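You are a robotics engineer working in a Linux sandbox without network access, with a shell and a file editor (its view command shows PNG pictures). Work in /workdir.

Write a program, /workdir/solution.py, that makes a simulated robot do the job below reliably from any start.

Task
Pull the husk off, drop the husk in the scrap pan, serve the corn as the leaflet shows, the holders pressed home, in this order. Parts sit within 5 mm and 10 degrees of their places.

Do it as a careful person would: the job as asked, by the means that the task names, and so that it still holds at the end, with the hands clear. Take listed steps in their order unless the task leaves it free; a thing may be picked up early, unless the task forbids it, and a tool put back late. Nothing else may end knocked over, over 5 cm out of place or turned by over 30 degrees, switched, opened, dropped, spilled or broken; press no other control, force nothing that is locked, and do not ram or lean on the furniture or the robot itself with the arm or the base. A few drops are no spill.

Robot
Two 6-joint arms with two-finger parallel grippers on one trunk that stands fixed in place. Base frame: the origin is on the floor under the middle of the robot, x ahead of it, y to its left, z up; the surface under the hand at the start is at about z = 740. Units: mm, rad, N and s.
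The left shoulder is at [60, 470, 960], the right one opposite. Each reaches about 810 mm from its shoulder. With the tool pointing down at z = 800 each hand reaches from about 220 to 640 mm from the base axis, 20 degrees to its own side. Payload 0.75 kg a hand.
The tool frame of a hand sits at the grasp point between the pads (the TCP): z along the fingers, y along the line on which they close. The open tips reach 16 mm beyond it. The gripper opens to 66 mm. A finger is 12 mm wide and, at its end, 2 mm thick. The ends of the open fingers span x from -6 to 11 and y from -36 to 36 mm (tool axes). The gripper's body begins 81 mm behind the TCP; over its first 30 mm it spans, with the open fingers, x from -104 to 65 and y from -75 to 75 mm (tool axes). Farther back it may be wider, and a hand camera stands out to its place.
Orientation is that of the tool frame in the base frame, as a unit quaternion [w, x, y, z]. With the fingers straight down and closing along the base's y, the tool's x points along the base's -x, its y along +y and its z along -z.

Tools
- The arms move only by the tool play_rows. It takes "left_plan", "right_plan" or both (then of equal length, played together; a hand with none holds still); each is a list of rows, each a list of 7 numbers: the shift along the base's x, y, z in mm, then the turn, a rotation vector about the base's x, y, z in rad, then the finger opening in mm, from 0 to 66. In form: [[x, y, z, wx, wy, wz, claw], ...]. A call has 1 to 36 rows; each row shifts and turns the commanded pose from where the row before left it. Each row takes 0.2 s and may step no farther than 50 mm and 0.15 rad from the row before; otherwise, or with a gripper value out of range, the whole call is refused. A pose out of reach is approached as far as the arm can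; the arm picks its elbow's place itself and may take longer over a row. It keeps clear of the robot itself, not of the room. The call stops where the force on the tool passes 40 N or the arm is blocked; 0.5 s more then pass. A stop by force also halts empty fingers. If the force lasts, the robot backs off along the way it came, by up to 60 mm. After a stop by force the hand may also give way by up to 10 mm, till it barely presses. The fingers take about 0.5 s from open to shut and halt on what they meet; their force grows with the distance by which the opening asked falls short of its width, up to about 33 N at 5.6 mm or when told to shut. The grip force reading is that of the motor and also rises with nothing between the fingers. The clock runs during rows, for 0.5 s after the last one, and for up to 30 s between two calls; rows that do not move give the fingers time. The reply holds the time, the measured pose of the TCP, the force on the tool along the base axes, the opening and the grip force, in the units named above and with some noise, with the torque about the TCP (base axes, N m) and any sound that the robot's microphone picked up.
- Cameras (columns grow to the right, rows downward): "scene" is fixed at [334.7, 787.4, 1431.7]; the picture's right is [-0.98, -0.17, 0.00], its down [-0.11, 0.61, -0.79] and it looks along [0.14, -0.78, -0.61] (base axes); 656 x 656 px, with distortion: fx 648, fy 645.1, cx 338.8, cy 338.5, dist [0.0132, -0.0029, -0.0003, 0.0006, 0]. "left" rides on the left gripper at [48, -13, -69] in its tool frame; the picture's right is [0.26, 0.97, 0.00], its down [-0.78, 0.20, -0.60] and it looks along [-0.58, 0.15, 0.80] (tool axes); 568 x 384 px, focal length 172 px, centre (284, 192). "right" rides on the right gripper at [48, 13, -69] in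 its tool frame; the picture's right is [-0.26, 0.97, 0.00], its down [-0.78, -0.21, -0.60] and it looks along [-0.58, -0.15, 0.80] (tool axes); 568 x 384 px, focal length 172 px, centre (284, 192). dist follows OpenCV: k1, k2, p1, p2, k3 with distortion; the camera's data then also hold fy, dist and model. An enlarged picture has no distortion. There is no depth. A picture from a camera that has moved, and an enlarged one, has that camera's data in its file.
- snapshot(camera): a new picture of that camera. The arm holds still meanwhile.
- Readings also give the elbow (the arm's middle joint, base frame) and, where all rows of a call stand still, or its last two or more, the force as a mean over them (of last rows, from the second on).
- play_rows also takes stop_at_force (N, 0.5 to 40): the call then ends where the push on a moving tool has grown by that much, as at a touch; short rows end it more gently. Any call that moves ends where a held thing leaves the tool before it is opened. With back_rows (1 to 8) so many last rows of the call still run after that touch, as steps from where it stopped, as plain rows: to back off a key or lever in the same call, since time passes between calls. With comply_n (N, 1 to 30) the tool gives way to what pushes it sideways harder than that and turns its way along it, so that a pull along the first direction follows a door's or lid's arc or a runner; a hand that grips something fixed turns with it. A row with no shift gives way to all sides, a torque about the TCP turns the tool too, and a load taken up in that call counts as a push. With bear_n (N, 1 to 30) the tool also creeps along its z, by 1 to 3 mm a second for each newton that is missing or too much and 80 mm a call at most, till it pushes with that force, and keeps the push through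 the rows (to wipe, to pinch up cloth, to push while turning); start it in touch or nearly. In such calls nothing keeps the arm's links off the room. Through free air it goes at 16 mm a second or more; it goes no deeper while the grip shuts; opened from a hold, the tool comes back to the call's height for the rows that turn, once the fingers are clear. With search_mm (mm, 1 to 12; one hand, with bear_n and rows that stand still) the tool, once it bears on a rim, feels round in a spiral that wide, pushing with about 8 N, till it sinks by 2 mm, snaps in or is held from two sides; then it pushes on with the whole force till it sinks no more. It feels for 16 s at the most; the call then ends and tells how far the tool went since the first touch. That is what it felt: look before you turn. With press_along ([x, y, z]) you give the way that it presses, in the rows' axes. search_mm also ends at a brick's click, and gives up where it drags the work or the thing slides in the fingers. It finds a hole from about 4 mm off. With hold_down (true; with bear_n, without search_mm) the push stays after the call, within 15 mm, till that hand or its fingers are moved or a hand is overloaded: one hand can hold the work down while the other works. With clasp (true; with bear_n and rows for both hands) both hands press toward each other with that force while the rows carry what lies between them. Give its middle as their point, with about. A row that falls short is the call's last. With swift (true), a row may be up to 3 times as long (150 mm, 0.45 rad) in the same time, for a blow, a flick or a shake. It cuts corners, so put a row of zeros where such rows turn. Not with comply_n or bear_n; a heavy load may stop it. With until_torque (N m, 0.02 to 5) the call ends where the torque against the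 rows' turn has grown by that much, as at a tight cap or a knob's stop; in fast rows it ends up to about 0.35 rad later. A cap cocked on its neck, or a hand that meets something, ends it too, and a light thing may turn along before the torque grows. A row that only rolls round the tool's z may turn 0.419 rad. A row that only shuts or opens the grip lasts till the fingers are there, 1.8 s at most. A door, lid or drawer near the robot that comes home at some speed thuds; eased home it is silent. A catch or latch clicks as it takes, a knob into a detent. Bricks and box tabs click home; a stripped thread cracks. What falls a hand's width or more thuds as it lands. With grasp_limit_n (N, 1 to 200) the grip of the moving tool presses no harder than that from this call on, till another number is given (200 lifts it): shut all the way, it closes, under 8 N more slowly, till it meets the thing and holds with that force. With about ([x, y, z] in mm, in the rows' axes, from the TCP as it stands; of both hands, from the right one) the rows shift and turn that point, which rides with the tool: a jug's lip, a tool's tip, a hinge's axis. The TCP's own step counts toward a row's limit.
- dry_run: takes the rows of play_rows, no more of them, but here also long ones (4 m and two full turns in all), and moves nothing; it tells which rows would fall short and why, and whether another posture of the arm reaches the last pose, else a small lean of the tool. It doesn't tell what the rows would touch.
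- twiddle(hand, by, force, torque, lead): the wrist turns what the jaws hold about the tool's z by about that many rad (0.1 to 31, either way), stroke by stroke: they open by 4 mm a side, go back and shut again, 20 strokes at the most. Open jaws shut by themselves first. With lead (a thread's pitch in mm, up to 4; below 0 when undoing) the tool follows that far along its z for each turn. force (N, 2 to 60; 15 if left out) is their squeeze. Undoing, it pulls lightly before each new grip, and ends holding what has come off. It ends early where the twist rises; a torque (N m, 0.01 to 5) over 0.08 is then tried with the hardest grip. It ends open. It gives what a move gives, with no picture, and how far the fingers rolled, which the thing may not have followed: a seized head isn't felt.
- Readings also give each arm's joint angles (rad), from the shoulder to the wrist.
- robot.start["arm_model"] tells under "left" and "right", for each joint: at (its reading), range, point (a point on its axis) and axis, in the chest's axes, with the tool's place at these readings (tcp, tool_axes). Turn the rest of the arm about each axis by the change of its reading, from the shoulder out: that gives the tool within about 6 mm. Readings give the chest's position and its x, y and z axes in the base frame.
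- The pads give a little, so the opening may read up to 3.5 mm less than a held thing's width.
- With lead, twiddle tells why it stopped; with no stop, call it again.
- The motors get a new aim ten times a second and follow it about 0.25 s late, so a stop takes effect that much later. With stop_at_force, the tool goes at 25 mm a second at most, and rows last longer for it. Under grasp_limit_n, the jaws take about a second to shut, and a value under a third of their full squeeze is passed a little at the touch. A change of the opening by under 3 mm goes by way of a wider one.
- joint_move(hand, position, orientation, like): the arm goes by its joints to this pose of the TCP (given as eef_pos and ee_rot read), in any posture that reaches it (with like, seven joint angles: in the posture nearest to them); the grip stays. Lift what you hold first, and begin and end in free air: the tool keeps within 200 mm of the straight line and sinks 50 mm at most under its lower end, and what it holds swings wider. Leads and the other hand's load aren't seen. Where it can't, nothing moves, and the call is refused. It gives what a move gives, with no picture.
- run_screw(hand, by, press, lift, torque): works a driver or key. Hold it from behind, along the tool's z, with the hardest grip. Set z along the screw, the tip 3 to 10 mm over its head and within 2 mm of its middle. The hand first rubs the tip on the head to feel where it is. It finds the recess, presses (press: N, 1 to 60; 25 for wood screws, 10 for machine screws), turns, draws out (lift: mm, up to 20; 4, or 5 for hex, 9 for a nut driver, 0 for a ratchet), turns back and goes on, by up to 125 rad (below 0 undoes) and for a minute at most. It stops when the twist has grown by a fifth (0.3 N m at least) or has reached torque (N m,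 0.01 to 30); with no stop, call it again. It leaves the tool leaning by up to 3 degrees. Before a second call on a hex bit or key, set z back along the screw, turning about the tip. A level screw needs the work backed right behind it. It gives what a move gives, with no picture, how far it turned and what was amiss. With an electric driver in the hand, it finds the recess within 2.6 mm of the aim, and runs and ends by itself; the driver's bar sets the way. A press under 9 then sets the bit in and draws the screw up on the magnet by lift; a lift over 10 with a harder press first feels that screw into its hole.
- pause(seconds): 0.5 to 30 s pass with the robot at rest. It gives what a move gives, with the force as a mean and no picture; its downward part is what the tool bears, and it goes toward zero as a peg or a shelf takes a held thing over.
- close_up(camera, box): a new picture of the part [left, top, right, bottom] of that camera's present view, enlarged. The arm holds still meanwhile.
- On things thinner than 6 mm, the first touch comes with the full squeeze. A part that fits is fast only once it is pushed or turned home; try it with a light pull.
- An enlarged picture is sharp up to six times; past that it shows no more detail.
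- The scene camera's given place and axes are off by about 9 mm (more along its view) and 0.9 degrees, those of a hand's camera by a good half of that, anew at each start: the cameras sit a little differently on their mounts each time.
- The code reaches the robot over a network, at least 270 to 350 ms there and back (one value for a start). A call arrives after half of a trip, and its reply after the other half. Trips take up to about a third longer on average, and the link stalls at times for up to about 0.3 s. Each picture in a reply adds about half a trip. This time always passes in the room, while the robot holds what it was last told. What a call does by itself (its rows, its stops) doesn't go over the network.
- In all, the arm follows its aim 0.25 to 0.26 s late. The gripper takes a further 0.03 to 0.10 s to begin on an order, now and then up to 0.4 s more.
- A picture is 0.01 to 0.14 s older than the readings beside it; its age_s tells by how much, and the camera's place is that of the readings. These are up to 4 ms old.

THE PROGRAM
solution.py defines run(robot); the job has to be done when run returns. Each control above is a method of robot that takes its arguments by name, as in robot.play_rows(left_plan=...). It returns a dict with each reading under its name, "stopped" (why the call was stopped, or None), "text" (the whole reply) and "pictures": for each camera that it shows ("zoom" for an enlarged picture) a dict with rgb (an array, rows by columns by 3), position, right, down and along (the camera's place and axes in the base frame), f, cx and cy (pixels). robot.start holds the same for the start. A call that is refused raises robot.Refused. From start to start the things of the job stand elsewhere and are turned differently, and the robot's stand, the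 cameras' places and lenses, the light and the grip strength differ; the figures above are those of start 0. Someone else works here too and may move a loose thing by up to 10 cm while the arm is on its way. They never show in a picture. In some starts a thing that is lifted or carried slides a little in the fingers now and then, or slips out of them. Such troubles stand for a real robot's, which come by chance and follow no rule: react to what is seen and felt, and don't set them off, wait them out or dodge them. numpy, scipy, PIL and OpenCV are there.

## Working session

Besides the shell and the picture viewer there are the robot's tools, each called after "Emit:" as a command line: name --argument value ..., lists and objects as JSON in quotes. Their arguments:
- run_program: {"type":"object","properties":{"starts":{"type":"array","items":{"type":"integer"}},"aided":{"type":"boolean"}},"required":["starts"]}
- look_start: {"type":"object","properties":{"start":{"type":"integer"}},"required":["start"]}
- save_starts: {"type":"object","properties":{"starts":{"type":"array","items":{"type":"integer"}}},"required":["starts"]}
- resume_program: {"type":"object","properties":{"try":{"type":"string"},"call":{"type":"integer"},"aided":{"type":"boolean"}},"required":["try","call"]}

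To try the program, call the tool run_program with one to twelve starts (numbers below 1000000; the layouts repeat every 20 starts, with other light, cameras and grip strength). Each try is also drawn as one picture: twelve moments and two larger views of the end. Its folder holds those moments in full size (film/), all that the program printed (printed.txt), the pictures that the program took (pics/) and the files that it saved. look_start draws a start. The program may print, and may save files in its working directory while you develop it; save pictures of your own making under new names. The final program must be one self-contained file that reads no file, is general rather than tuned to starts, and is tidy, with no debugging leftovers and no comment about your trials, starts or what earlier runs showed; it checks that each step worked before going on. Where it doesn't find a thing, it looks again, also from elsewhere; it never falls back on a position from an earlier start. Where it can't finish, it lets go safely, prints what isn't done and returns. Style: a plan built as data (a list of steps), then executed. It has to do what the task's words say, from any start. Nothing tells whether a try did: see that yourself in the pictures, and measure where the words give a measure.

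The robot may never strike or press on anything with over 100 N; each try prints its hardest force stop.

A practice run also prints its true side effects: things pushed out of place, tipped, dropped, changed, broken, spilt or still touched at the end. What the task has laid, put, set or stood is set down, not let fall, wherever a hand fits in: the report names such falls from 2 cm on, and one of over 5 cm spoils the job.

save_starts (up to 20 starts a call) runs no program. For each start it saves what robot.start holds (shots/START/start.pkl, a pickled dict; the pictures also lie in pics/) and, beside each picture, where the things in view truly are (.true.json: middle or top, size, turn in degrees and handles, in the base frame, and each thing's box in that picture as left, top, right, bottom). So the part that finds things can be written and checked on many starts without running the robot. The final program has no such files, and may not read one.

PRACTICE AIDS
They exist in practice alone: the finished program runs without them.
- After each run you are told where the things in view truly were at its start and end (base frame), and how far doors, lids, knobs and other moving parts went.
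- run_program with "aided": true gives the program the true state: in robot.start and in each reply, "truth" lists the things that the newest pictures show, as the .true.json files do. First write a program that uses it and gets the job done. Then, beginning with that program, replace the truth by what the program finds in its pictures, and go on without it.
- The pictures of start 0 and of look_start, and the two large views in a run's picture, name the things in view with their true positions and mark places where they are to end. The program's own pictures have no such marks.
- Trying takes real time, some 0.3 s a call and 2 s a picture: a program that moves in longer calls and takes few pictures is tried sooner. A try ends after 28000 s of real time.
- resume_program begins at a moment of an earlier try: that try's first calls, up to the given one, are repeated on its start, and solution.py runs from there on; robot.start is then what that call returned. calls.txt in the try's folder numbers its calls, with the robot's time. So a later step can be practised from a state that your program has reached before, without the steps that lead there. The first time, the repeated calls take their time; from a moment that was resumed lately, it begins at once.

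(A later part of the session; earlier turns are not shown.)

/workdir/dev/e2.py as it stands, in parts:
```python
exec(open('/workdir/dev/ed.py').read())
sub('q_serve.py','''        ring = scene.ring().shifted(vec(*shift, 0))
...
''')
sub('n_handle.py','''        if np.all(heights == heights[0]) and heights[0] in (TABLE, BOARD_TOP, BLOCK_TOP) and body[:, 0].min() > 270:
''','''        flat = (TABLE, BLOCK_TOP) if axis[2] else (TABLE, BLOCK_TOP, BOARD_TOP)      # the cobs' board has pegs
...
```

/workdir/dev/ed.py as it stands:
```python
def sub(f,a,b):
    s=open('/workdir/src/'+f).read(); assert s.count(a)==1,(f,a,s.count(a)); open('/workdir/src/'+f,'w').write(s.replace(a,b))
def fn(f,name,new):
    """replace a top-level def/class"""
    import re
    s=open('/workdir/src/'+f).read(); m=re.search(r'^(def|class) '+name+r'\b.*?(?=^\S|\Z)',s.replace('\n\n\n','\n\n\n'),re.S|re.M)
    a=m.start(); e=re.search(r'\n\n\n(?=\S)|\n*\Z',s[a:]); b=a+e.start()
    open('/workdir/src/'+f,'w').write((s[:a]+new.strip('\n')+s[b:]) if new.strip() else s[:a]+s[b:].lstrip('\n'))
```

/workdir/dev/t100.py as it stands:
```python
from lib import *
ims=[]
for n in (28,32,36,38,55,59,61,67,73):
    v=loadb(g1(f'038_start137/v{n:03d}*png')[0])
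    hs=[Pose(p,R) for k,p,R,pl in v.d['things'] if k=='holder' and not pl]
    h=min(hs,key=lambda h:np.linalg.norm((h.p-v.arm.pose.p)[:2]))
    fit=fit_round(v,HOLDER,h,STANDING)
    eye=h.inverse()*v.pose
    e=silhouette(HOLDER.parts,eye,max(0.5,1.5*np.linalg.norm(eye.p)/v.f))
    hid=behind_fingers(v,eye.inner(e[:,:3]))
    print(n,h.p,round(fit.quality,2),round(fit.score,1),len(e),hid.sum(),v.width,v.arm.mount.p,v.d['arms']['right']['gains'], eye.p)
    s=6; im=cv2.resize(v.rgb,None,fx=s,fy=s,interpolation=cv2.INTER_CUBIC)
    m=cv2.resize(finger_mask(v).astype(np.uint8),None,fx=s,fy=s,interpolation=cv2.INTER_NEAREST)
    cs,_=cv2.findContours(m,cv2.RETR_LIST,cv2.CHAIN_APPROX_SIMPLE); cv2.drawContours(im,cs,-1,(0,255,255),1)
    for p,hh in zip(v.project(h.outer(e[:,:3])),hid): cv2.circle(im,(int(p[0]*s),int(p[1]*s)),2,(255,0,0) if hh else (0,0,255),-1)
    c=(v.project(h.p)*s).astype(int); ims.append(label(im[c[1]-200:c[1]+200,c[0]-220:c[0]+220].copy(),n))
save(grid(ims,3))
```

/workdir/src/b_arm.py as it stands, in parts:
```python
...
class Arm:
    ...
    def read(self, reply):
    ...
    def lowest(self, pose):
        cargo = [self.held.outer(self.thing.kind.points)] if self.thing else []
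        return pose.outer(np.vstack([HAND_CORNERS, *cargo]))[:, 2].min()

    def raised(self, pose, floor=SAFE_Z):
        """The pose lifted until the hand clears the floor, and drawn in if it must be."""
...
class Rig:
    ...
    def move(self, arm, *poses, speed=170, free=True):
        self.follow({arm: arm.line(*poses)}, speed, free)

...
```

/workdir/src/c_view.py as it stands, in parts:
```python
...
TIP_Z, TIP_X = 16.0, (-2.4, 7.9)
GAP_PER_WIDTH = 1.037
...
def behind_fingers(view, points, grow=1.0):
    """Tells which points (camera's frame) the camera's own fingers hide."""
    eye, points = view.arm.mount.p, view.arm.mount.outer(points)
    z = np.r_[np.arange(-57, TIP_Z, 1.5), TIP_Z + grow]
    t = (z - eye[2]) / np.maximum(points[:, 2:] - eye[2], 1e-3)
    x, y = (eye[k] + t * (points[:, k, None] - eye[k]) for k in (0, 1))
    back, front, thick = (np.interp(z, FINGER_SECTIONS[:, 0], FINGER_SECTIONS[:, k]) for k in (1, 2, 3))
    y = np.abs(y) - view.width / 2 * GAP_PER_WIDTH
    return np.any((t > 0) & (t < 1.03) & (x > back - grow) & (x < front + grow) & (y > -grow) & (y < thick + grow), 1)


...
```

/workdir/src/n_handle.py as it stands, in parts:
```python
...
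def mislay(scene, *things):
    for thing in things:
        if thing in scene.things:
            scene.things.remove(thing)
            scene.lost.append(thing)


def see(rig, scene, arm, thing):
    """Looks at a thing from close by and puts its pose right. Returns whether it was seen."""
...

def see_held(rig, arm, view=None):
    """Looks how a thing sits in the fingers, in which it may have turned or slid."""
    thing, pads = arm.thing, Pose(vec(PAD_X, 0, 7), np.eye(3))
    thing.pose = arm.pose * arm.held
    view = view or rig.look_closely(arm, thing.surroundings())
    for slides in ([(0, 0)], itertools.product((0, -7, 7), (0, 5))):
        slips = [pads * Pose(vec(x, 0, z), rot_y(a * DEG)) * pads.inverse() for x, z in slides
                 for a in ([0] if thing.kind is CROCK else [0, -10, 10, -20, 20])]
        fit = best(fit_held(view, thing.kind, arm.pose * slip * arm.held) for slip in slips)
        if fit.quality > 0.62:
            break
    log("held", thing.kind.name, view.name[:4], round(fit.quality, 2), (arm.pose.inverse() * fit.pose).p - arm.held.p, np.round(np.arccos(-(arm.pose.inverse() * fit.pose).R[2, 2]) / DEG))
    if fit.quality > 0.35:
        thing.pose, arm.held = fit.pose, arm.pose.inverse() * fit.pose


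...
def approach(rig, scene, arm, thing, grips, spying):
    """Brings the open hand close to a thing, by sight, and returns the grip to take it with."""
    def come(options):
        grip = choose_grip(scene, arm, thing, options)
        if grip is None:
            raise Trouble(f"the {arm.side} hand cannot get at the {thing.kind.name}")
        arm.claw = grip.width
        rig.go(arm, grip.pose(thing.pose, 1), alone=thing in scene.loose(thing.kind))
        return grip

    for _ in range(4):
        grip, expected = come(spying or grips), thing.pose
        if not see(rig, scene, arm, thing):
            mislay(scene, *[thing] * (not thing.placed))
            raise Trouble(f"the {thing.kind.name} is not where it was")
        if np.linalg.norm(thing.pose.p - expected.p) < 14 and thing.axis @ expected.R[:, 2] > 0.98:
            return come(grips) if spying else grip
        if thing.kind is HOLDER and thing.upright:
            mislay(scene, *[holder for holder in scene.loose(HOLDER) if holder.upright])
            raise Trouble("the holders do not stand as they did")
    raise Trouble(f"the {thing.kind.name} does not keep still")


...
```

View /workdir/dev/m1.png

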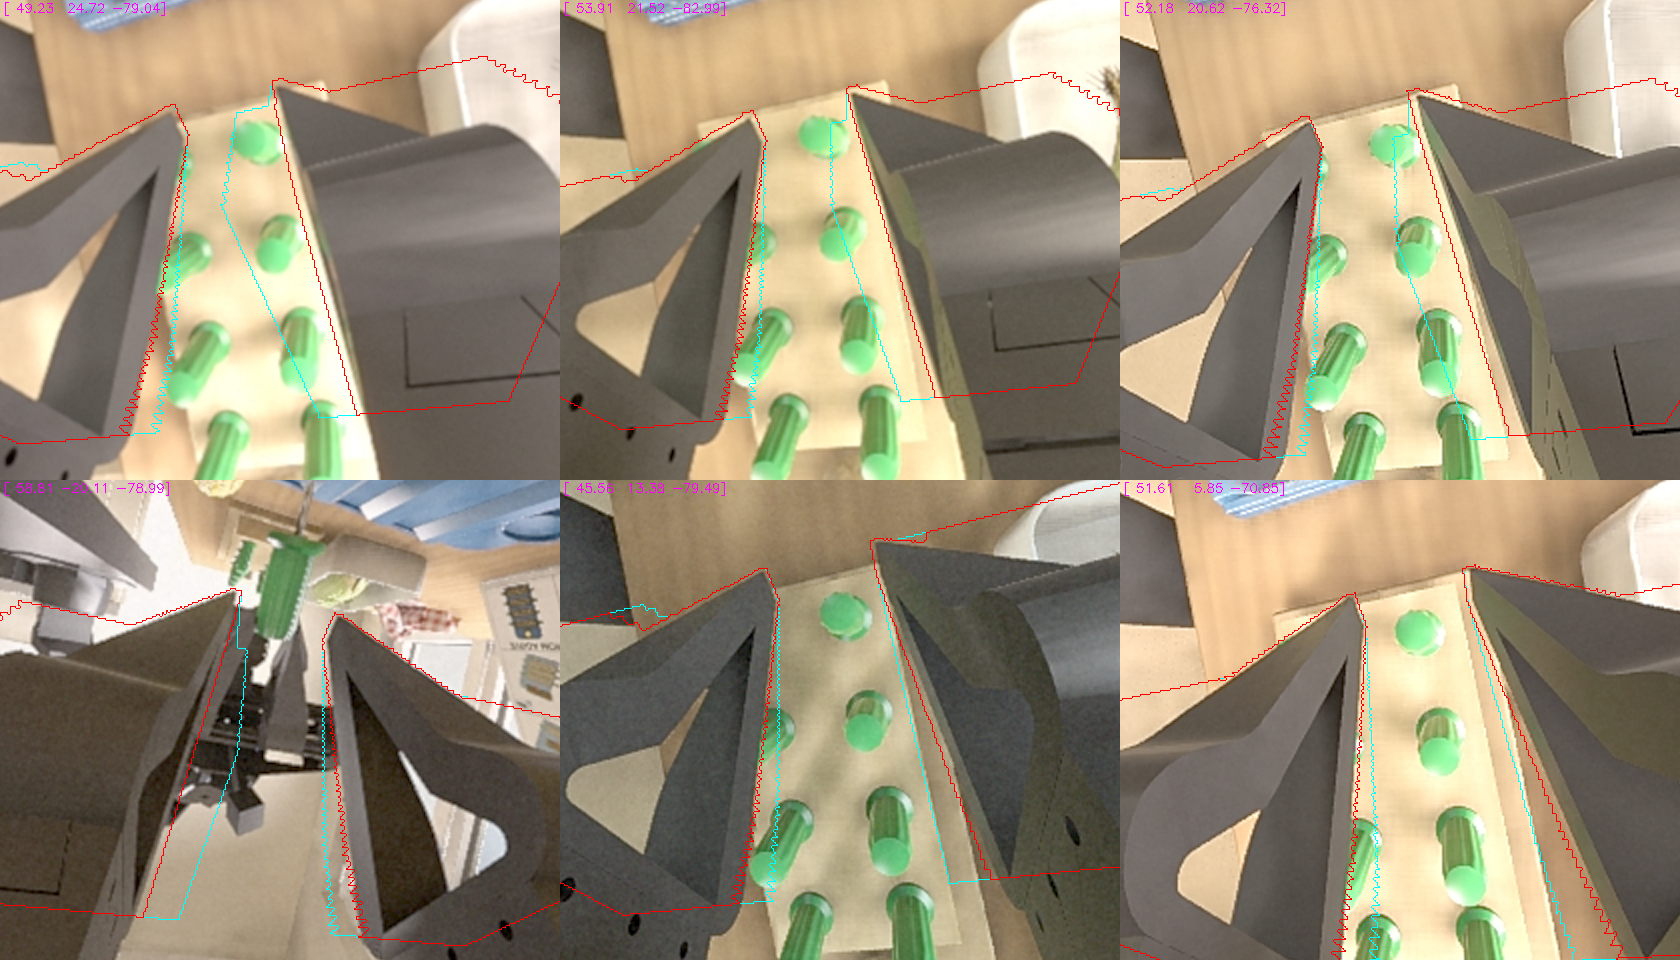

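```bash
cd /workdir; cat src/b_arm.py | sed -n 1,310p
```

```text
# ---------------------------------------------------------------- arm control

SAG = vec(0, 2.75, 2.0, 22, 22, 22) / 1000        # rad per N m of gravity
SLACK = vec(5.5, 3.5, 8, 2.0, 1.8, 5.0) / 1000    # rad by which a joint trails its command
SLACK_PER_TORQUE = vec(0, 1.23, 0, 0, 0, 0) / 1000
JOINT_READINGS = [0, 1, 3, 4, 5, 6]
HAND_CORNERS = np.array([(x, s * y, z) for s in (-1, 1) for x, y, z in
                         [(3, 36, 16), (65, 35, -78), (-102, 25, -96), (-111, 25, -117), (25, 75, -81),
                          (-25, 75, -81), (45, 45, -210), (-45, 45, -210)]])
WRIST_OVER_TRUNK = ([150, 204, 205], [900, 866, 0])      # at these x, the robot keeps its wrists above these z
HEEL, TRUNK_CORNER = vec(-104, 0, -100), (208, 835)      # it keeps this point of a hand beyond this x or this z
SAFE_Z = TABLE + 105      # nothing within reach on the table is as high
INWARD = {"left": -1, "right": 1}      # the way along y in which each hand faces the other
PARKED = {side: Pose(vec(340, -330 * way, 950), tool_axes(way * 90 * DEG, 10 * DEG)) for side, way in INWARD.items()}


class Arm:
    """One arm: its calibration, its readings, and commands that allow for sag and friction."""

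    def __init__(self, side, reply):
        self.side = side
        self.offset = np.zeros(6)      # true joint angles less their readings
        self.drift = np.zeros(6)       # what sag and friction do beyond their model
        self.way = np.zeros(6)         # the way in which each joint last moved
        self.thing = self.held = None  # what the hand holds, and its pose in the tool's frame
        self.bound = False             # what it holds is fast to something else
        self.rise = 0.6                # mm above a hole at which its spikes go in
        self.overshoot = 1.5           # mm by which the cobs that it lays end up too far from its side
        self.gains = np.ones(3)        # for the red, green and blue of its camera
        self.astray = True             # the robot's command is not known exactly
        self.read(reply)
        self.claw = min(66.0, self.width)
        self.command = self.aim = self.reading.copy()      # what the robot is told, and where that should lead
        self.trim = np.zeros(3)        # the shift by which errors have been made up for since the last long move
        self.lens = View(reply["pictures"][side])
        self.mount = self.given_mount = self.read_pose.inverse() * self.lens.pose

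    def read(self, reply):
        w, x, y, z = reply[self.side + "_ee_rot"]
        self.read_pose = Pose(reply[self.side + "_eef_pos"], Rotation.from_quat([x, y, z, w]).as_matrix())
        self.reading = np.array(reply[self.side + "_joint angles"])[JOINT_READINGS]
        self.width = reply[self.side + "_gripper_width"]
        # The reading of the TCP is finer than those of the joints.
        J, rest = jacobian(self.side, self.reading), self.read_pose.p - forward(self.side, self.reading).p
        self.reading += J.T @ np.linalg.solve(J @ J.T + 80 ** 2 * np.eye(3), rest)

    @property
    def q(self):
        return self.reading + self.offset

    @property
    def pose(self):
        """Where the tool truly is."""
        return forward(self.side, self.q)

    def solve(self, pose, margin=0.05):
        """True joint angles for a pose, or None if it is not well within reach."""
        q = inverse(self.side, pose)
        if q is None or q[4] < 0.15 or q[2] < 0.37 + margin:
            return None
        read = q - self.offset
        x, _, z = arm_frames(self.side, read)[3]
        if z < np.interp(x, *WRIST_OVER_TRUNK) or np.all(pose.outer(HEEL)[[0, 2]] < TRUNK_CORNER):
            return None
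        return q if np.all(read > JOINT_LOW + margin) and np.all(read < JOINT_HIGH - margin) else None

    def spare(self, pose):
        """How much farther out than a pose the hand can reach, up to 30 mm; below 0 if it falls short."""
        outward = unit((pose.p - SHOULDER[self.side]) * [1, 1, 0])
        return next((mm for mm in range(30, -30, -2) if self.solve(pose.shifted(mm * outward)) is not None), -30)

    def line(self, *poses, start=None):
        """Joint path that takes the tool in straight lines through these poses."""
        path = [self.q if start is None else start]
        for pose in poses:
            first = forward(self.side, path[-1])
            span = np.linalg.norm(pose.p - first.p) / 12 + np.linalg.norm(rotvec(pose.R @ first.R.T)) / 0.06
            for t in np.linspace(0, 1, int(span) + 2)[1:]:
                q = inverse(self.side, first.towards(pose, t))
                if q is None or np.abs(q - path[-1]).max() > 1.0:
                    raise Trouble(f"the {self.side} hand cannot follow a line to {pose.p.round()}")
                path.append(q)
        return path

    def lowest(self, pose):
        cargo = [self.held.outer(self.thing.kind.points)] if self.thing else []
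        return pose.outer(np.vstack([HAND_CORNERS, *cargo]))[:, 2].min()

    def raised(self, pose, floor=SAFE_Z):
        """The pose lifted until the hand clears the floor, and drawn in if it must be."""
        pose = pose.shifted(UP * max(0, floor - self.lowest(pose)))
        inward = unit((SHOULDER[self.side] - pose.p) * [1, 1, 0])
        for mm in range(0, 100, 4):
            if self.solve(pose.shifted(mm * inward), 0.02) is not None:
                return pose.shifted(mm * inward)
        raise Trouble(f"the {self.side} hand cannot pass over {pose.p.round()}")

    def route(self, pose, floor=SAFE_Z):
        """Joint path to a pose: straight up, over everything on the table, and straight down."""
        if self.solve(pose, 0.02) is None:
            raise Trouble(f"the {self.side} hand cannot reach {pose.p.round()}")
        path = self.line(self.raised(self.pose, floor))
        first, last = path[-1], inverse(self.side, self.raised(pose, floor))
        for q in np.linspace(first, last, int(np.abs(last - first).max() / 0.1) + 2)[1:]:
            path.append(inverse(self.side, self.raised(forward(self.side, q), floor)))
        return path + self.line(pose, start=last)[1:]

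    def lag(self, q, way):
        """How far the command must lie beyond joint angles q while the joints move in these ways."""
        torque = joint_torques(self.side, q, load=self.thing.kind.mass if self.thing else 0)
        return -SAG * torque + way * (SLACK + SLACK_PER_TORQUE * np.abs(torque))

    def timed(self, path, speed):
        """Resamples a joint path into one point a row, easing in and out."""
        dense = [path[0]]
        for q in path[1:]:
            dense += list(np.linspace(dense[-1], q, int(np.abs(q - dense[-1]).max() / 0.05) + 2)[1:])
        poses = [forward(self.side, q) for q in dense]
        steps = [max(np.linalg.norm(b.p - a.p) / (speed / 5), np.linalg.norm(rotvec(b.R @ a.R.T)) / 0.115,
                     np.abs(qb - qa).max() / 0.16, 1e-6)
                 for a, b, qa, qb in zip(poses, poses[1:], dense, dense[1:])]
        rows = np.r_[0, np.cumsum(steps)]
        count = int(np.ceil(rows[-1] + 1.8))
        pace = np.minimum(np.minimum(0.55 * np.arange(1, count + 1), 0.3 * np.arange(count, 0, -1)), 1)
        return [np.array([np.interp(t, rows, column) for column in np.array(dense).T])
                for t in np.cumsum(pace) / pace.sum() * rows[-1]]

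    def commands(self, points):
        """The commanded joint angles that make the arm pass through these true ones."""
        out = []
        for before, q in zip([self.q] + points, points):
            self.way = np.where(np.abs(q - before) > 2e-4, np.sign(q - before), self.way)
            out.append(q - self.offset + self.drift + self.lag(q, self.way))
        self.aim, self.trim = points[-1], np.zeros(3)
        return out

    def step(self, change):
        """The command that moves the joints by a small change, across their slack if they turn back."""
        way = np.where(np.abs(change) > 3e-4, np.sign(change), self.way)
        command = self.command + change + self.lag(self.q, way) - self.lag(self.q, self.way)
        self.way = way
        return command

    def amended(self, change, shift):
        """Adds a small shift of the tool to a change of the joints.

        The wrist, which has little slack, does most of it; the other joints turn back only if they must."""
        J = jacobian(self.side, self.q)
        roll = 100 * vec(0, 0, 0, np.cos(self.q[4]), 0, 1)
        costs, wanted = np.vstack([J, roll, np.diag([100, 100, 100, 10, 10, 3])]), np.r_[shift, np.zeros(7)]
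        way = np.where(np.abs(change) > 3e-4, np.sign(change), self.way) * [1, 1, 1, 0, 0, 0]
        more = lsq_linear(costs, wanted, (np.where(way > 0, -change, -1), np.where(way < 0, -change, 1)), "bvls").x
        if np.linalg.norm(J @ more - shift) > 0.2 + 0.4 * np.linalg.norm(shift):
            more = np.linalg.lstsq(costs, wanted, rcond=None)[0]
        return change + more

    @property
    def error(self):
        """How far the tool, or what it holds, is from where it should be."""
        point = self.held.p if self.thing else np.zeros(3)
        return self.pose.outer(point) - forward(self.side, self.aim).outer(point)

    def steer(self, pose, pressing=np.zeros(3)):
        """The command for a short step to a pose. It makes up for the error, except in the way that it presses.

        A small error is made up for only in part, since the joints stick and then slip."""
        aim = inverse(self.side, pose)
        if aim is None:
            raise Trouble(f"the {self.side} hand cannot reach {pose.p.round()}")
        error = self.error - (self.error @ pressing) * pressing
        trim = np.clip(self.trim - 0.8 * error + 0.5 * np.clip(error, -1.2, 1.2), -7, 7)
        change = self.amended(aim - self.aim, trim - self.trim)
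        self.aim, self.trim = aim, trim
        return self.step(change)

    def learn(self, before):
        """After a move through free air: notes what the model missed in the joints that have moved."""
        missed = self.command - self.reading - self.lag(self.q, self.way)
        moved = (self.q - before) * self.way > 0.001
        self.drift = np.clip(np.where(moved, 0.3 * self.drift + 0.7 * missed, self.drift), -0.03, 0.03)

    def rows(self, commands):
        """Rows for play_rows that lead from the present command through these."""
        out = []
        for q in commands:
            a, b = forward(self.side, self.command), forward(self.side, q)
            step = np.r_[b.p - a.p, rotvec(b.R @ a.R.T)]
            parts = int(max(np.linalg.norm(step[:3]) / 49, np.linalg.norm(step[3:]) / 0.148)) + 1
            out += [[*map(float, step / parts), float(self.claw)]] * parts
            self.command = q
        return out


class Rig:
    """The robot with both arms."""

    def __init__(self, robot):
        self.robot = robot
        self.left, self.right = Arm("left", robot.start), Arm("right", robot.start)
        self.arms = (self.left, self.right)
        self.snaps = 0      # how many have been heard

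    def note(self, reply):
        for arm in self.arms:
            arm.read(reply)
        self.snaps += reply["text"].count("snap")

    def sync(self, arm, q):
        """Moves by the joints to true angles q, after which the command is known exactly."""
        command = q - arm.offset + arm.lag(q, 0)
        pose = forward(arm.side, command)
        x, y, z, w = Rotation.from_matrix(pose.R).as_quat()
        self.note(self.robot.joint_move(hand=arm.side, position=pose.p.tolist(), orientation=[w, x, y, z],
                                        like=np.insert(command, 2, 0).tolist()))
        arm.command, arm.aim, arm.way, arm.astray = command, q, np.zeros(6), False

    def play(self, commands, hold=0):
        """Plays the commands of one or both arms together; hold adds rows that stand still."""
        plans = {arm: arm.rows(qs) for arm, qs in commands.items()}
        length = max(len(rows) for rows in plans.values()) + hold
        for arm, rows in plans.items():
            rows += [[0.0] * 6 + [float(arm.claw)]] * (length - len(rows))
        for first in range(0, length, 36):
            reply = self.robot.play_rows(**{arm.side + "_plan": rows[first:first + 36] for arm, rows in plans.items()})
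            self.note(reply)
            if reply["stopped"] or "out of reach" in reply["text"]:
                for arm in plans:
                    arm.command, arm.astray = arm.reading + arm.drift + arm.lag(arm.q, 0), True
                raise Trouble(f"a move was cut short: {reply['stopped'] or 'out of reach'}")

    def ease(self, commands):
        """Takes one or both arms to commands that lie close by."""
        self.play({arm: [arm.command + (q - arm.command) * t for t in (0.5, 0.9, 1)] for arm, q in commands.items()})

    def follow(self, paths, speed=170, free=True):
        """Takes one or both arms along joint paths; free tells that they touch nothing."""
        before = {arm: arm.q for arm in paths}
        points = {arm: arm.timed(path, speed) for arm, path in paths.items()}
        self.play({arm: arm.commands(qs) for arm, qs in points.items()})
        for arm, qs in points.items():
            if free:
                arm.learn(qs[-4] if len(qs) > 6 else before[arm])

    def move(self, arm, *poses, speed=170, free=True):
        self.follow({arm: arm.line(*poses)}, speed, free)

    def go(self, arm, pose, alone=True):
        """Takes a hand to a pose by way of free air; the other one gives way unless they work together."""
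        if alone:
            self.give_way(arm, pose)
        if arm.astray:
            self.move(arm, arm.raised(arm.pose), speed=100, free=False)
            self.sync(arm, arm.q)
        self.follow({arm: arm.route(pose)}, 200)

    def give_way(self, arm, pose):
        """Parks the other hand if it is near a pose to which this one will go."""
        if (self.other(arm).pose.p[1] - pose.p[1]) * INWARD[arm.side] < 270:
            self.park(self.other(arm))

    def park(self, arm):
        if np.linalg.norm(arm.pose.p - PARKED[arm.side].p) > 25:
            self.go(arm, PARKED[arm.side], alone=False)

    def other(self, arm):
        return self.left if arm is self.right else self.right

    def settle(self, arm, pose):
        """Corrects what friction has left of the error to a pose."""
        for within in (1.5, 1.5, 1.7, 2, 2.4, 2.8):
            if np.linalg.norm(arm.error) < within:
                break
            self.ease({arm: arm.steer(pose)})

    def grip(self, arm, width):
        """Opens or shuts the fingers and returns the opening."""
        arm.claw = width
        self.play({arm: []}, hold=1)
        return arm.width

    def look(self, arm=None, box=None):
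        """A picture from a hand's camera (with its true pose) or from the scene camera."""
        name = arm.side if arm else "scene"
        if box is None:
            picture = self.robot.snapshot(camera=name)["pictures"][name]
        else:
            picture = self.robot.close_up(camera=name, box=[int(b) for b in box])["pictures"]["zoom"]
        view = View(picture)
        if arm:
            reading = inverse(arm.side, view.pose * arm.given_mount.inverse())
            arm.reading = arm.reading if reading is None else reading
            view.arm, view.reading, view.width = arm, arm.reading, arm.width
            view.pose = arm.pose * arm.mount
            view.balance(arm.gains)
            if arm.thing:
                view.cargo = (arm.pose * arm.held).outer(arm.thing.kind.points)
        return view

    def look_closely(self, arm, points):
        """An enlarged picture of the place round these points."""
        pixels = arm.lens.pixel((arm.pose * arm.mount).inner(points))
        size = vec(arm.lens.breadth, arm.lens.height)
        half = size / 2 * np.clip((np.ptp(pixels, axis=0) / size).max(), 0.2, 1)
        middle = np.clip((pixels.min(0) + pixels.max(0)) / 2, half, size - half)
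        return self.look(arm, np.r_[middle - half, middle + half])
```

```bash
cd /workdir; cat src/g_grips.py; cat src/r_holders.py
```

```text
# ---------------------------------------------------------------- grips

PAD_X = 2.7       # the middle of the fingertips along the tool's x
OPENING = {HOLDER: 32, COB: 62, EAR: 66, HUSK: 66, CROCK: 62}
LET_GO = {HOLDER: 26, COB: 54, EAR: 62, HUSK: 62, CROCK: 56}
GRIPPED = {HOLDER: (9, 18), COB: (35, 48), EAR: (37, 57), HUSK: (40, 57), CROCK: (35, 47)}


def in_hand(angle, at, depth):
    """The pose in the tool's frame of a round thing that is gripped at its own z = at, so deep beyond the TCP.

    Its -z makes this angle (degrees) with the fingers, toward the camera's side."""
    R = rot_y(angle * DEG + np.pi)
    return Pose(vec(PAD_X, 0, depth) - at * R[:, 2], R)


def aim(held, place, wrist):
    """The tool pose that has a held round thing in a place, with the wrist off to this side of its axis."""
    def frame(z, side):
        x = unit(side - (side @ z) * z)
        return np.stack([x, np.cross(z, x), z], 1)

    R = frame(place.R[:, 2], wrist) @ frame(held.R[:, 2], -UP).T
    return Pose(place.p - R @ held.p, R)


class Grip:
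    """A way to take a thing: its pose in the hand, the wrist's side, and how far back and up the hand starts."""

    def __init__(self, held, wrist, back=0, up=0):
        self.held, self.wrist, self.back, self.up = held, wrist, back, up
        self.width = None      # the opening that is chosen for it

    def pose(self, place, away=0.0):
        """The tool's pose; away runs from 0 in the grip to 1 where the hand starts."""
        pose = aim(self.held, place, self.wrist)
        return pose.shifted(away * (self.up * UP - self.back * pose.R[:, 2]))


def banked(place, angles=(0, 14, -14, 27, -27)):
    """Sides for the wrist above a lying thing."""
    return [np.cos(a * DEG) * UP + np.sin(a * DEG) * place.R[:, 0] for a in angles]


def lying_grips(place, angles, at, depth=7, back=0, up=60):
    return [Grip(in_hand(angle, at, depth), wrist, back, up) for wrist in banked(place) for angle in angles]


def standing_grips(held, heading, spread, back, up, step=10):
    """Grips with the fingers pointing about this heading, give or take the spread (degrees)."""
    turns = sorted(range(-spread, spread + 1, step), key=abs)
    return [Grip(held, -level(heading + a * DEG), back, up) for a in turns]


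# ---------------------------------------------------------------- the holders

GIVE = vec(10, 4.8, 4.3, 20, 10.5, 25) / 1000      # rad by which the joints yield to 1 N m
RISES = (0, 1.5, -1.5, 0, 3, -3, 0.8, -0.8, 4.5)   # heights at which a spike is tried, from the likeliest one
TEST_DEPTH = 5.0                                   # how far a spike is sent to find out whether it goes in


def top_grips(scene):
    return lambda place: standing_grips(in_hand(-37, 37, 10.5), heading_of(scene.block.R[:, 1]), 20, 0, 35)


def side_grips(place):
    return [grip for angle in (68, 65) for grip in standing_grips(in_hand(angle, 21, 7), -35 * DEG, 30, 10, 30, 5)]


def floor_grips(place):
    return lying_grips(place, (70, 62, 78), 17, depth=9.5, up=45)


def draw_holder(rig, scene, grips, far):
    """The right hand draws a holder out of the block: from the leftmost row, the far or the near one."""
    def turn_of(holder):
        x, y, _ = scene.block.inner(holder.pose.p)
        return -y - (0.2 if far else -0.2) * x

    holders = sorted((holder for holder in scene.loose(HOLDER) if holder.upright), key=turn_of)
    take(rig, scene, *first_in_reach(scene, [rig.right], holders, grips), grips, top_grips(scene))
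    rig.move(rig.right, rig.right.pose.shifted(35 * UP), speed=50, free=False)
    check_hold(rig.right)


def fetch_holder(rig, scene, arm):
    """Gets a holder into a hand, crosswise. The left one is passed those from the block by the right one."""
    right = rig.right
    if not (right.thing and stands_in_hand(right)):
        for holder in find(rig, scene, HOLDER):
            if not holder.upright and choose_grip(scene, arm, holder, floor_grips):
                return take(rig, scene, arm, holder, floor_grips)
        if arm is right:
            return draw_holder(rig, scene, side_grips, far=False)
        empty_hand(rig, scene, right)
        draw_holder(rig, scene, top_grips(scene), far=True)
    hand_over(rig, scene, right, along(vec(370, 120, 860), vec(0, -np.sin(16 * DEG), np.cos(16 * DEG))), vec(0, -1, 0),
              lambda place: [Grip(in_hand(70, 14, 10.5), unit(np.cross(place.R[:, 2], [1, 0, 0])), back=35)])


class End:
    """One end of a cob, and the hand that presses a holder into it.

    Gaps are those between the collar and the end face as it was first seen."""

    def __init__(self, arm, cob):
        self.arm, self.cob = arm, cob
        self.out = -INWARD[arm.side] * np.sign(cob.axis[1]) * unit(cob.axis * [1, 1, 0])
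        self.hole = vec(*cob.pose.p[:2], TABLE + COB_AXIS_Z) + COB_END * self.out
        self.wrist, self.lift = UP, np.zeros(3)      # the side on which the wrist is; how far over the hole it aims
        self.moved = None                            # how far the face has gone outward since it was first seen
        self.picture = self.pictured = None          # the end before the spike touched it, and how far it had moved
        self.force = 0.0

    def pose(self, gap, shift=0):
        return aim(self.arm.held, along(self.hole + gap * self.out + shift, self.out), self.wrist)

    @property
    def gap(self):
        return ((self.arm.pose * self.arm.held).p - self.hole) @ self.out

    @property
    def aside(self):
        """How far the collar is off the hole's axis."""
        return (self.arm.pose * self.arm.held).p - self.hole - self.gap * self.out

    @property
    def entered(self):
        return self.arm.side in self.cob.holders

    def choose_wrist(self, rig, scene):
        """Leans the hand so that it has room. A holder that sits too badly for that is laid down to be taken anew."""
        def squeeze(wrist):
            self.wrist = wrist
            return scene.squeeze(self.arm, [self.pose(LINE_UP), self.pose(4)], self.arm.width, scene.served)

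        self.wrist = roomiest(banked(along(self.hole, self.out), (0, 6, -6, 12, -12, 18, -18)), squeeze)
        if self.wrist is None:
            empty_hand(rig, scene, self.arm)
            raise Trouble(f"the {self.arm.side} hand has no room beside the cob")

    def come_near(self, rig, scene):
        arm = self.arm
        self.choose_wrist(rig, scene)
        rig.go(arm, self.pose(LINE_UP + 3, 32 * UP), alone=False)
        check_hold(arm)
        see_held(rig, arm)
        self.choose_wrist(rig, scene)
        log("wrist", self.wrist * 57, arm.held.p)
        rig.move(arm, self.pose(LINE_UP + 4, 32 * UP), self.pose(LINE_UP + 2), speed=50)
        check_hold(arm)

    def take_hold(self, rig, scene):
        """Grips the holder that already sticks in this end."""
        take(rig, scene, self.arm, self.cob.holders[self.arm.side],
             lambda place: [Grip(PRESS_GRIP, wrist, up=50) for wrist in banked(place, (0, 6, -6, 12, -12))])
        self.arm.bound, self.moved, self.wrist = True, 0.0, -self.arm.pose.R[:, 2]
        self.hole = (self.arm.pose * self.arm.held).p - self.gap * self.out

    def see_hole(self, rig):
        """Looks at the holder and the hole in one picture, from farther back if the hole does not show."""
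        arm, guess = self.arm, self.hole + (self.moved or 0) * self.out
        face = along(guess, self.out).outer(turned_part((0, 24)))
        for _ in range(3):
            arm.thing.pose = arm.pose * arm.held
            view = rig.look_closely(arm, np.vstack([arm.thing.surroundings(), face]))
            see_held(rig, arm, view)
            ray = find_hole(view, guess, self.out, 11 if self.moved is None else 4.5)
            if ray is not None:
                hole = view.pose.p + ray * (guess[2] - view.pose.p[2]) / ray[2]
                log("hole", arm.side, view.name[:4], hole - guess)
                self.moved = 0.0 if self.moved is None else (hole - self.hole) @ self.out
                self.hole = hole - self.moved * self.out
                return
            rig.move(arm, arm.pose.shifted(3 * self.out + 4 * UP), speed=25)
        raise Trouble(f"the {arm.side} hand does not see the hole in the cob")

    def push(self, gap, force):
        """The command that takes the collar to this gap along the hole's axis, against a force if that isn't None."""
        arm = self.arm
        command = arm.steer(self.pose(gap, self.lift), self.out * (force is not None))
        harder, self.force = (force or 0) - self.force, force or 0
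        return command + GIVE * joint_torques(arm.side, arm.aim, -harder * self.out, self.hole)

    def depth(self, rig):
        """How deep the spike is seen to be in the cob."""
        shift = cob_shift(self.picture, rig.look(self.arm), self.hole + self.pictured * self.out, self.out)
        self.moved = self.gap - SPIKE if shift is None else self.pictured + shift
        return SPIKE - self.gap + self.moved

    def note_entry(self):
        """From now on the hand keeps to where the spike has gone in, and bears the cob rather than leans on it."""
        self.cob.holders[self.arm.side] = self.arm.thing
        self.arm.thing.placed = self.arm.bound = True
        self.arm.rise += 0.6 * (self.lift[2] - self.arm.rise)
        self.lift = (self.lift + self.aside) / 2 + 0.7 * UP


def push(rig, gaps, force=None):
    rig.ease({end.arm: end.push(gap, force) for end, gap in gaps.items()})
    log("push", force and round(force), *[f"{g:.1f}:{e.gap:.1f}{e.aside[[0, 2]].round(1)}F{e.arm.force[1]}" for e, g in gaps.items()])
    check_hold(*rig.arms)


def line_up(rig, ends, rise):
    """Glides the spikes to just before their holes, and this much above them."""
    for end in ends:
        end.see_hole(rig)
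        end.lift, end.force = (end.arm.rise + rise) * UP, 0.0
    for ahead in (5.2, 3.7, 2.6, 1.8):
        push(rig, {end: end.moved + SPIKE + ahead for end in ends})
    for _ in range(3):
        astray = [end for end in ends if np.linalg.norm(np.cross(end.arm.error, end.out)) > 0.7]
        if astray:
            push(rig, {end: end.moved + SPIKE + 1.5 for end in astray})
    for end in ends:
        end.picture, end.pictured = rig.look(end.arm), end.moved


def try_spikes(rig, ends):
    """Sends spikes that are lined up against their holes, and a little farther if it isn't clear that they go in."""
    for depth, force in ((0, 0), (2, 1), (TEST_DEPTH, 2)):
        push(rig, {end: end.moved + SPIKE - depth for end in ends}, force)
    depths = {end: end.depth(rig) for end in ends}
    log("depth", [(end.arm.side, round(d, 1)) for end, d in depths.items()])
    unsure = [end for end in ends if 1.2 < depths[end] < 3.3]
    if unsure:
        push(rig, {end: end.pictured + SPIKE - TEST_DEPTH - 2.5 * (end in unsure) for end in ends}, 3)
        depths = {end: end.depth(rig) for end in ends}
        log("depth", [(end.arm.side, round(d, 1)) for end, d in depths.items()])
    for end in ends:
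        if depths[end] >= 3.3:
            end.note_entry()


def enter(rig, ends):
    """Gets both spikes into their holes; a spike that misses is tried at another height."""
    for rise in RISES:
        outside = [end for end in ends if not end.entered]
        if not outside:
            return
        line_up(rig, outside, rise)
        try_spikes(rig, outside)
        missed = [end for end in ends if not end.entered]
        if len(missed) == 1 and len(outside) == 2:
            # The spike that is in goes deeper and backs the cob; the other one stops the cob where it lay.
            for shift, force in ((3, 4), (TEST_DEPTH, 4), (TEST_DEPTH, 0)):
                push(rig, {end: SPIKE - TEST_DEPTH + (-shift if end.entered else shift) for end in ends}, force)
        for end in missed:
            end.moved = end.gap - SPIKE + (TEST_DEPTH / 2 if len(outside) == 1 else 0)
        if missed:
            rig.follow({end.arm: end.arm.line(end.pose(end.moved + LINE_UP + 2)) for end in missed}, 25, free=False)
    if not all(end.entered for end in ends):
        raise Trouble("a spike does not go into its hole")


def press_home(rig, ends, centring):
    """Presses both holders in against each other, and brings the cob to the middle of its groove meanwhile."""
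    left, right = ends
    firsts = np.maximum([end.gap - end.moved for end in ends], 0)
    snaps, force, lead = rig.snaps + max(1, np.sum(firsts > 1.5)), 2.0, (left.moved - right.moved) / 2

    def press(gap):
        nonlocal lead
        gaps = np.minimum(gap, firsts)
        push(rig, {left: gaps[0] + lead, right: gaps[1] - lead}, force)
        lead = np.clip(lead + 0.5 * (centring - (left.gap - gaps[0] - right.gap + gaps[1]) / 2), -9, 9)
        return (left.gap + right.gap - gaps.sum()) / 2

    for gap in (11, 8, 5, 2, *[0] * 10):
        behind = press(gap)
        if force >= 30 or rig.snaps >= snaps:
            break
        force = min(force + np.clip(1.2 * behind, 3 * (gap == 0), 5), 30)
    left.cob.presses += 1 + (rig.snaps >= snaps)
    for force in (0.5 * force, 0, 0):
        press(0)


def see_stuck(rig, end):
    """The holder in a cob's end as the left hand sees it, or else the hand on that side from nearer by; or None."""
    holder = Thing(HOLDER, along(end.hole, end.out))
    for arm, again in ((rig.left, False), (end.arm, True)):
        if again:
            rig.go(arm, viewpoint(arm, end.hole + HANDLE / 2 * end.out, 70, 25, 0, 190))
        view = rig.look_closely(arm, holder.surroundings())
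        fit = fit_stuck(view, holder.pose)
        log("collar", view.name[:4], round(fit.quality, 2), end.cob.pose.inner(fit.pose.p))
        if fit.quality > (0.35 if abs(holder.pose.inner(fit.pose.p)[0]) < 3 else 0.62):
            holder.pose, holder.placed = fit.pose, True
            return holder
    return None


def holders_home(rig, scene, number):
    """Looks from above how a cob and its holders lie. Returns whether all three are where they belong."""
    arm, cob = rig.left, scene.served[number]
    rig.go(arm, viewpoint(arm, cob.pose.p - 15 * scene.server.R[:, 1], 90, 20, 0, 225))
    stuck, cob.holders, cob.doubted = list(cob.holders.values()), {}, False
    mislay(scene, *stuck)
    laid = check_laid(rig, scene, arm, cob, number, 9 if stuck else 5.5)
    for hand in rig.arms if cob in scene.things else ():
        missing = [thing for thing in scene.lost if thing.kind is HOLDER]
        holder = missing and see_stuck(rig, End(hand, cob))
        if holder:
            scene.lost.remove(missing[-1])
            cob.holders[hand.side] = holder
            scene.things += [holder] * bool(laid)
    if not laid:
        scene.served.pop()
        cob.doubted = bool(cob.holders)
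        raise Setback("the cob has left its place")
    collars = [scene.groove(number).inner(holder.pose.p)[2] for holder in cob.holders.values()]
    log("collars", np.round(collars, 1))
    play = min(2.5 * cob.presses, 5)
    return len(collars) == 2 and np.ptp(collars) < 2 * COB_END + play and abs(np.mean(collars)) < 3.8


def fit_holders(rig, scene, number):
    cob = scene.served[number]
    if cob.doubted and holders_home(rig, scene, number):
        return
    ends = [End(arm, cob) for arm in rig.arms]
    for end in ends:
        if end.entered:
            empty_hand(rig, scene, end.arm)
    for end in ends:
        if not end.entered and not end.arm.thing:
            fetch_holder(rig, scene, end.arm)
    cob.doubted = True
    for end in sorted(ends, key=lambda end: end.entered):
        (end.take_hold if end.entered else end.come_near)(rig, scene)
    enter(rig, ends)
    press_home(rig, ends, -scene.server.inner(cob.pose.p)[1])
    for end in ends:
        let_go(rig, scene, end.arm, up=55)
    cob.pose = scene.groove(number)
    if not holders_home(rig, scene, number):
        raise Trouble("the holders are not home, or the cob is not in the middle")
```

```bash
cd /workdir; python3 - <<'E'
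exec(open('/workdir/dev/ed.py').read())
sub('c_view.py','''    y = np.abs(y) - view.width / 2 * GAP_PER_WIDTH
    return np.any((t > 0) & (t < 1.03) & (x > back - grow) & (x < front + grow) & (y > -grow) & (y < thick + grow), 1)''',
'''    y, inner = np.abs(y) - view.width / 2 * GAP_PER_WIDTH, 0.085 * (TIP_Z - z)
    inside = (x > back - grow) & (x < front + grow) & (y > inner - grow) & (y < thick + grow)
    return np.any(inside & (t > 0) & (t < 1.03), 1)''')
sub('n_handle.py','''def see_held(rig, arm, view=None):''','''def see_again(rig, scene, arm, thing):
    """Looks once more at a thing that was not made out: from a little higher, and with the hand wide open."""
    claw, arm.claw = arm.claw, 66
    rig.move(arm, arm.raised(arm.pose, arm.lowest(arm.pose) + 25), speed=60)
    arm.claw = claw
    return see(rig, scene, arm, thing)


def see_held(rig, arm, view=None):''')
sub('n_handle.py','''        if not see(rig, scene, arm, thing):
            mislay(scene, *[thing] * (not thing.placed))''','''        if not (see(rig, scene, arm, thing) or thing in scene.things and see_again(rig, scene, arm, thing)):
            mislay(scene, *[thing] * (not thing.placed))''')
E
cd dev; python3 t100.py | cut -c1-70; grep -n "behind_fingers\|finger_mask" ../src/*.py | cut -c1-110; cd ..; dev/lg.sh 038 "set the butter" 136 | grep -v " down " | head -12; grep -h "slide\|drag" runs/038_start13[135]/log.txt; dev/lg.sh 038 "lay cob 1" 135 133 | grep -v " down " | grep -B30 -m1 "press the"
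```

```text
28 [ 387.24 -186.64  776.  ] 0.7 23.2 49 16 31.7 [ 49.23  24.72 -79.04
32 [ 386.34 -187.03  775.97] 0.75 27.0 56 16 31.7 [ 49.23  24.72 -79.0
36 [ 386.51 -187.31  775.97] 0.68 27.3 57 13 31.7 [ 49.23  24.72 -79.0
38 [ 337.95 -185.38  776.  ] 0.77 30.7 56 11 31.7 [ 49.23  24.72 -79.0
55 [ 386.81 -232.54  776.  ] 0.67 20.2 51 19 31.7 [ 49.23  24.72 -79.0
59 [ 386.08 -233.87  776.  ] 0.68 27.3 56 12 31.7 [ 49.23  24.72 -79.0
61 [ 335.84 -228.52  776.  ] 0.68 18.9 55 13 31.7 [ 49.23  24.72 -79.0
67 [ 336.94 -231.15  775.9 ] 0.69 20.8 50 15 31.7 [ 49.23  24.72 -79.0
73 [ 336.94 -231.1   775.9 ] 0.57 22.1 56 6 31.7 [ 49.23  24.72 -79.04
../src/c_view.py:199:def behind_fingers(view, points, grow=1.0):
../src/c_view.py:215:        return samples[~behind_fingers(view, eye.inner(samples[:, :3]))]
../src/c_view.py:219:def finger_mask(view):
../src/c_view.py:223:    hidden = behind_fingers(view, 500 * rays).reshape(rows.shape).astype(np.uint8)
../src/d_server.py:73:    mask = cv2.morphologyEx(((blue > 0) & ~finger_mask(view)).astype(np.uint8), cv2.MORP
../src/e_things.py:210:    seen = (view.shows(pixels) & (view.sample(finger_mask(view).astype(np.uint8), pixel
../src/e_things.py:265:    seen = view.shows(pixels) & (view.sample(finger_mask(view).astype(np.uint8), pixels
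--- 136
[732s #409] ===== set the butter crock in the ring
[732s #409] crock by left [1, None]
[746s #412] see crock v101 [(0.03), (0.15), (0.15)] []
[746s #412] TROUBLE set the butter crock in  the crock is not where it was
[750s #414] ===== set the butter crock in the ring
[750s #414] crock by left [1, None]
[760s #418] search crock v103 [(0.82), (0.13), (0.04), (0.22), (0.08), (0.1), (0.02), (0.04), (0.01), (0.05), (0.01), (0.14), (0.1), (0.18)]
[760s #419] confirm crock 0.85 [ 348.1 -375.8  770.4] [ 0. -0.  1.]
[766s #421] see crock v105 [(0.75)] [-0.8 -1.8  0.1]
[774s #426] shut right crock 42.6 [ 1.3  0.5 -0.1]
[774s #426] aside [ 350. -182.  794.] [0. 0. 1.]
[154s #68] slide [0. 0. 0.] [-0. 40.  0.] 6805 10
[172s #76] drag [ 7.2 22.3  0. ] [  9.2 -12.   -4.3]
[173s #77] drag [ 7.6 17.5  0. ] [  6.6 -13.1  -4.4]
[175s #78] drag [6.5 8.5 0. ] [  5.  -11.7  -3.8]
[176s #79] drag [3.7 4.3 0. ] [  2.7 -11.6  -4.7]
[181s #83] slide [-5.5 34.8  0. ] [-0. 40.  0.] 62 10
[202s #95] drag [6.3 4.3 0. ] [-2.   0.5  2.8]
[204s #96] drag [6.  4.6 0. ] [-14.4   9.    4.7]
[205s #97] drag [5.7 4.7 0. ] [-17.7   8.5   6.3]
[207s #98] drag [4.2 5.5 0. ] [-14.2   5.    5.4]
[208s #99] drag [3.9 5.6 0. ] [-7.7 -1.6  7.1]
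[210s #100] drag [1.8 4.8 0. ] [  3.7 -11.3  -0.7]
[211s #101] drag [-2.7 -0.2  0. ] [ 0.1 -5.8 -4.5]
[215s #105] slide [ 2.7 43.7  0. ] [-0. 40.  0.] 58 10
[155s #67] slide [0. 0. 0.] [-12.  36.   0.] 5814 1
[180s #75] slide [-1.3 -1.8  0. ] [-12.   0.   0.] 45 1
[194s #82] drag [-10.8   2.2   0. ] [ 8.6 -7.6 -5.2]
[196s #83] drag [-2.4 -1.1  0. ] [ 8.9 -7.  -6. ]
[200s #87] slide [-9.   2.2  0. ] [-12.   0.   0.] 0 1
[157s #69] slide [0. 0. 0.] [-24.  32.   0.] 5968 280
[191s #83] slide [-0.7 -4.   0. ] [0. 0. 0.] 0 0
--- 135
[191s #83] ===== lay cob 1 in its groove
[199s #85] see cob v026 [(0.88)] [-1.7 -0.2  0.1]
[207s #89] shut left cob 44.1 [ 1.1 -0.3 -0.1]
[210s #91] server v027 0.7 143 [ 2.7  1.2  1.1 -0.   0.  -0.1]
[210s #91] held cob v027 0.86 [ 1.8 -1.5 -0.8] 58.0
[233s #105] server v028 0.65 181 [-1.   0.1  1.  -0.1 -0.1  0.1]
[233s #106] see cob v029 [(0.94)] [-0.7  4.8  0.1]
[233s #106] cob off [-1.   2.1] 5.188464917271801
[233s #106] TROUBLE lay cob 1 in its groove the cob does not lie in the middle of its groove
[237s #108] ===== lay cob 1 in its groove
[239s #110] see cob v030 [(0.94)] [-0.1 -0.5  0.1]
[248s #115] shut left cob 44.0 [-0.3  0.5 -2.1]
[250s #117] server v031 0.68 130 [-0.5  0.4  1.4 -0.   0.  -0.1]
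[250s #117] held cob v031 0.86 [ 0.3 -1.1  0.1] 62.0
[269s #130] server v032 0.65 192 [-1.2 -0.2  0.7 -0.2  0.   0.2]
[269s #131] see cob v033 [(0.93)] [-0.4 -1.7  0.1]
[269s #131] cob off [-0.8 -0.1] -0.8800372557409801
[269s #131] ===== press the holders of cob 1 home
```

```bash
cd /workdir; ls dev/r*.py; grep -l -i "drop\|slip" dev/r*.py; cat dev/r20.py; grep -h "STOPPED" runs/03[3-8]*/log.txt | head
```

```text
dev/r1.py
dev/r2.py
dev/r20.py
dev/r3.py
def truth_crock(rig):
    return [t['centre'] for t in G['truth'] if 'crock' in t['name']]
def lay_at(rig, scene, arm, near, headings):
    for h in headings:
        for place in itertools.islice(free_places(scene, CROCK, [level(h * DEG)], near), 12):
            grip, _ = choose_setting(scene, arm, CROCK, [Grip(arm.held, UP)], place)
            if grip:
                rig.go(arm, grip.pose(place).shifted(22 * UP)); set_down(rig, arm, UP, place); say('LAID', place.p, h)
                return let_go(rig, scene, arm, up=50)
    raise Trouble('no lay')
def run(robot):
    rig, scene, index = open_job(robot)
    scene.lost.append(Thing(CROCK, scene.block.shifted(-136 * scene.block.R[:, 1])))
    for near, heading in CASES:
        arm = rig.right
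        try:
            crock = find(rig, scene, CROCK)[0]
            arm = rig.left if crock.pose.p[1] > 100 else rig.right
            take(rig, scene, arm, crock, lambda place: standing_grips(in_hand(-43, 8, 7), heading_of(place.p - SHOULDER[arm.side]), 40, 0, 45))
            crock = lay_at(rig, scene, arm, vec(*near, 0), [heading + a for a in (0, 30, -30, 60, -60, 90, -90, 120, -120, 150, -150, 180)])
            if crock.axis @ level(heading * DEG) < 0.95:
                arm = rig.left if crock.pose.p[1] > 0 else rig.right
                take(rig, scene, arm, crock, turning_grips); crock = lay_at(rig, scene, arm, vec(*near, 0), [heading + a for a in (0, 20, -20, 40, -40, 90)])
            mislay(scene, crock); rig.park(arm)
        except Exception as e:
            log(traceback.format_exc()); say('INJECT FAILED', repr(e)); attempt(recover, rig, scene); mislay(scene, *scene.loose(CROCK))
        log('===== ready')
        for k in range(3):
            t = attempt(ready_crock, rig, scene)
            if t is None: break
            say('TROUBLE', repr(t)); attempt(recover, rig, scene)
        say('RESULT', t, [c.pose.p for c in scene.loose(CROCK)], truth_crock(rig))
        if t: return
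    say('end', attempt(set_crock, rig, scene))
CASES = [((370, -385), 100), ((360, -370), -100), ((370, -385), 10), ((330, 190), 60), ((330, 190), -60), ((330, 190), 180), ((330, 190), 0)]
[974s #538] STOPPED play_rows stopped in row 8 (right hand): the held thing left the tool; the commanded pose is now the measured one
[1424s #741] STOPPED play_rows stopped in row 9 (right hand): the held thing left the tool; the commanded pose is now the measured one
```

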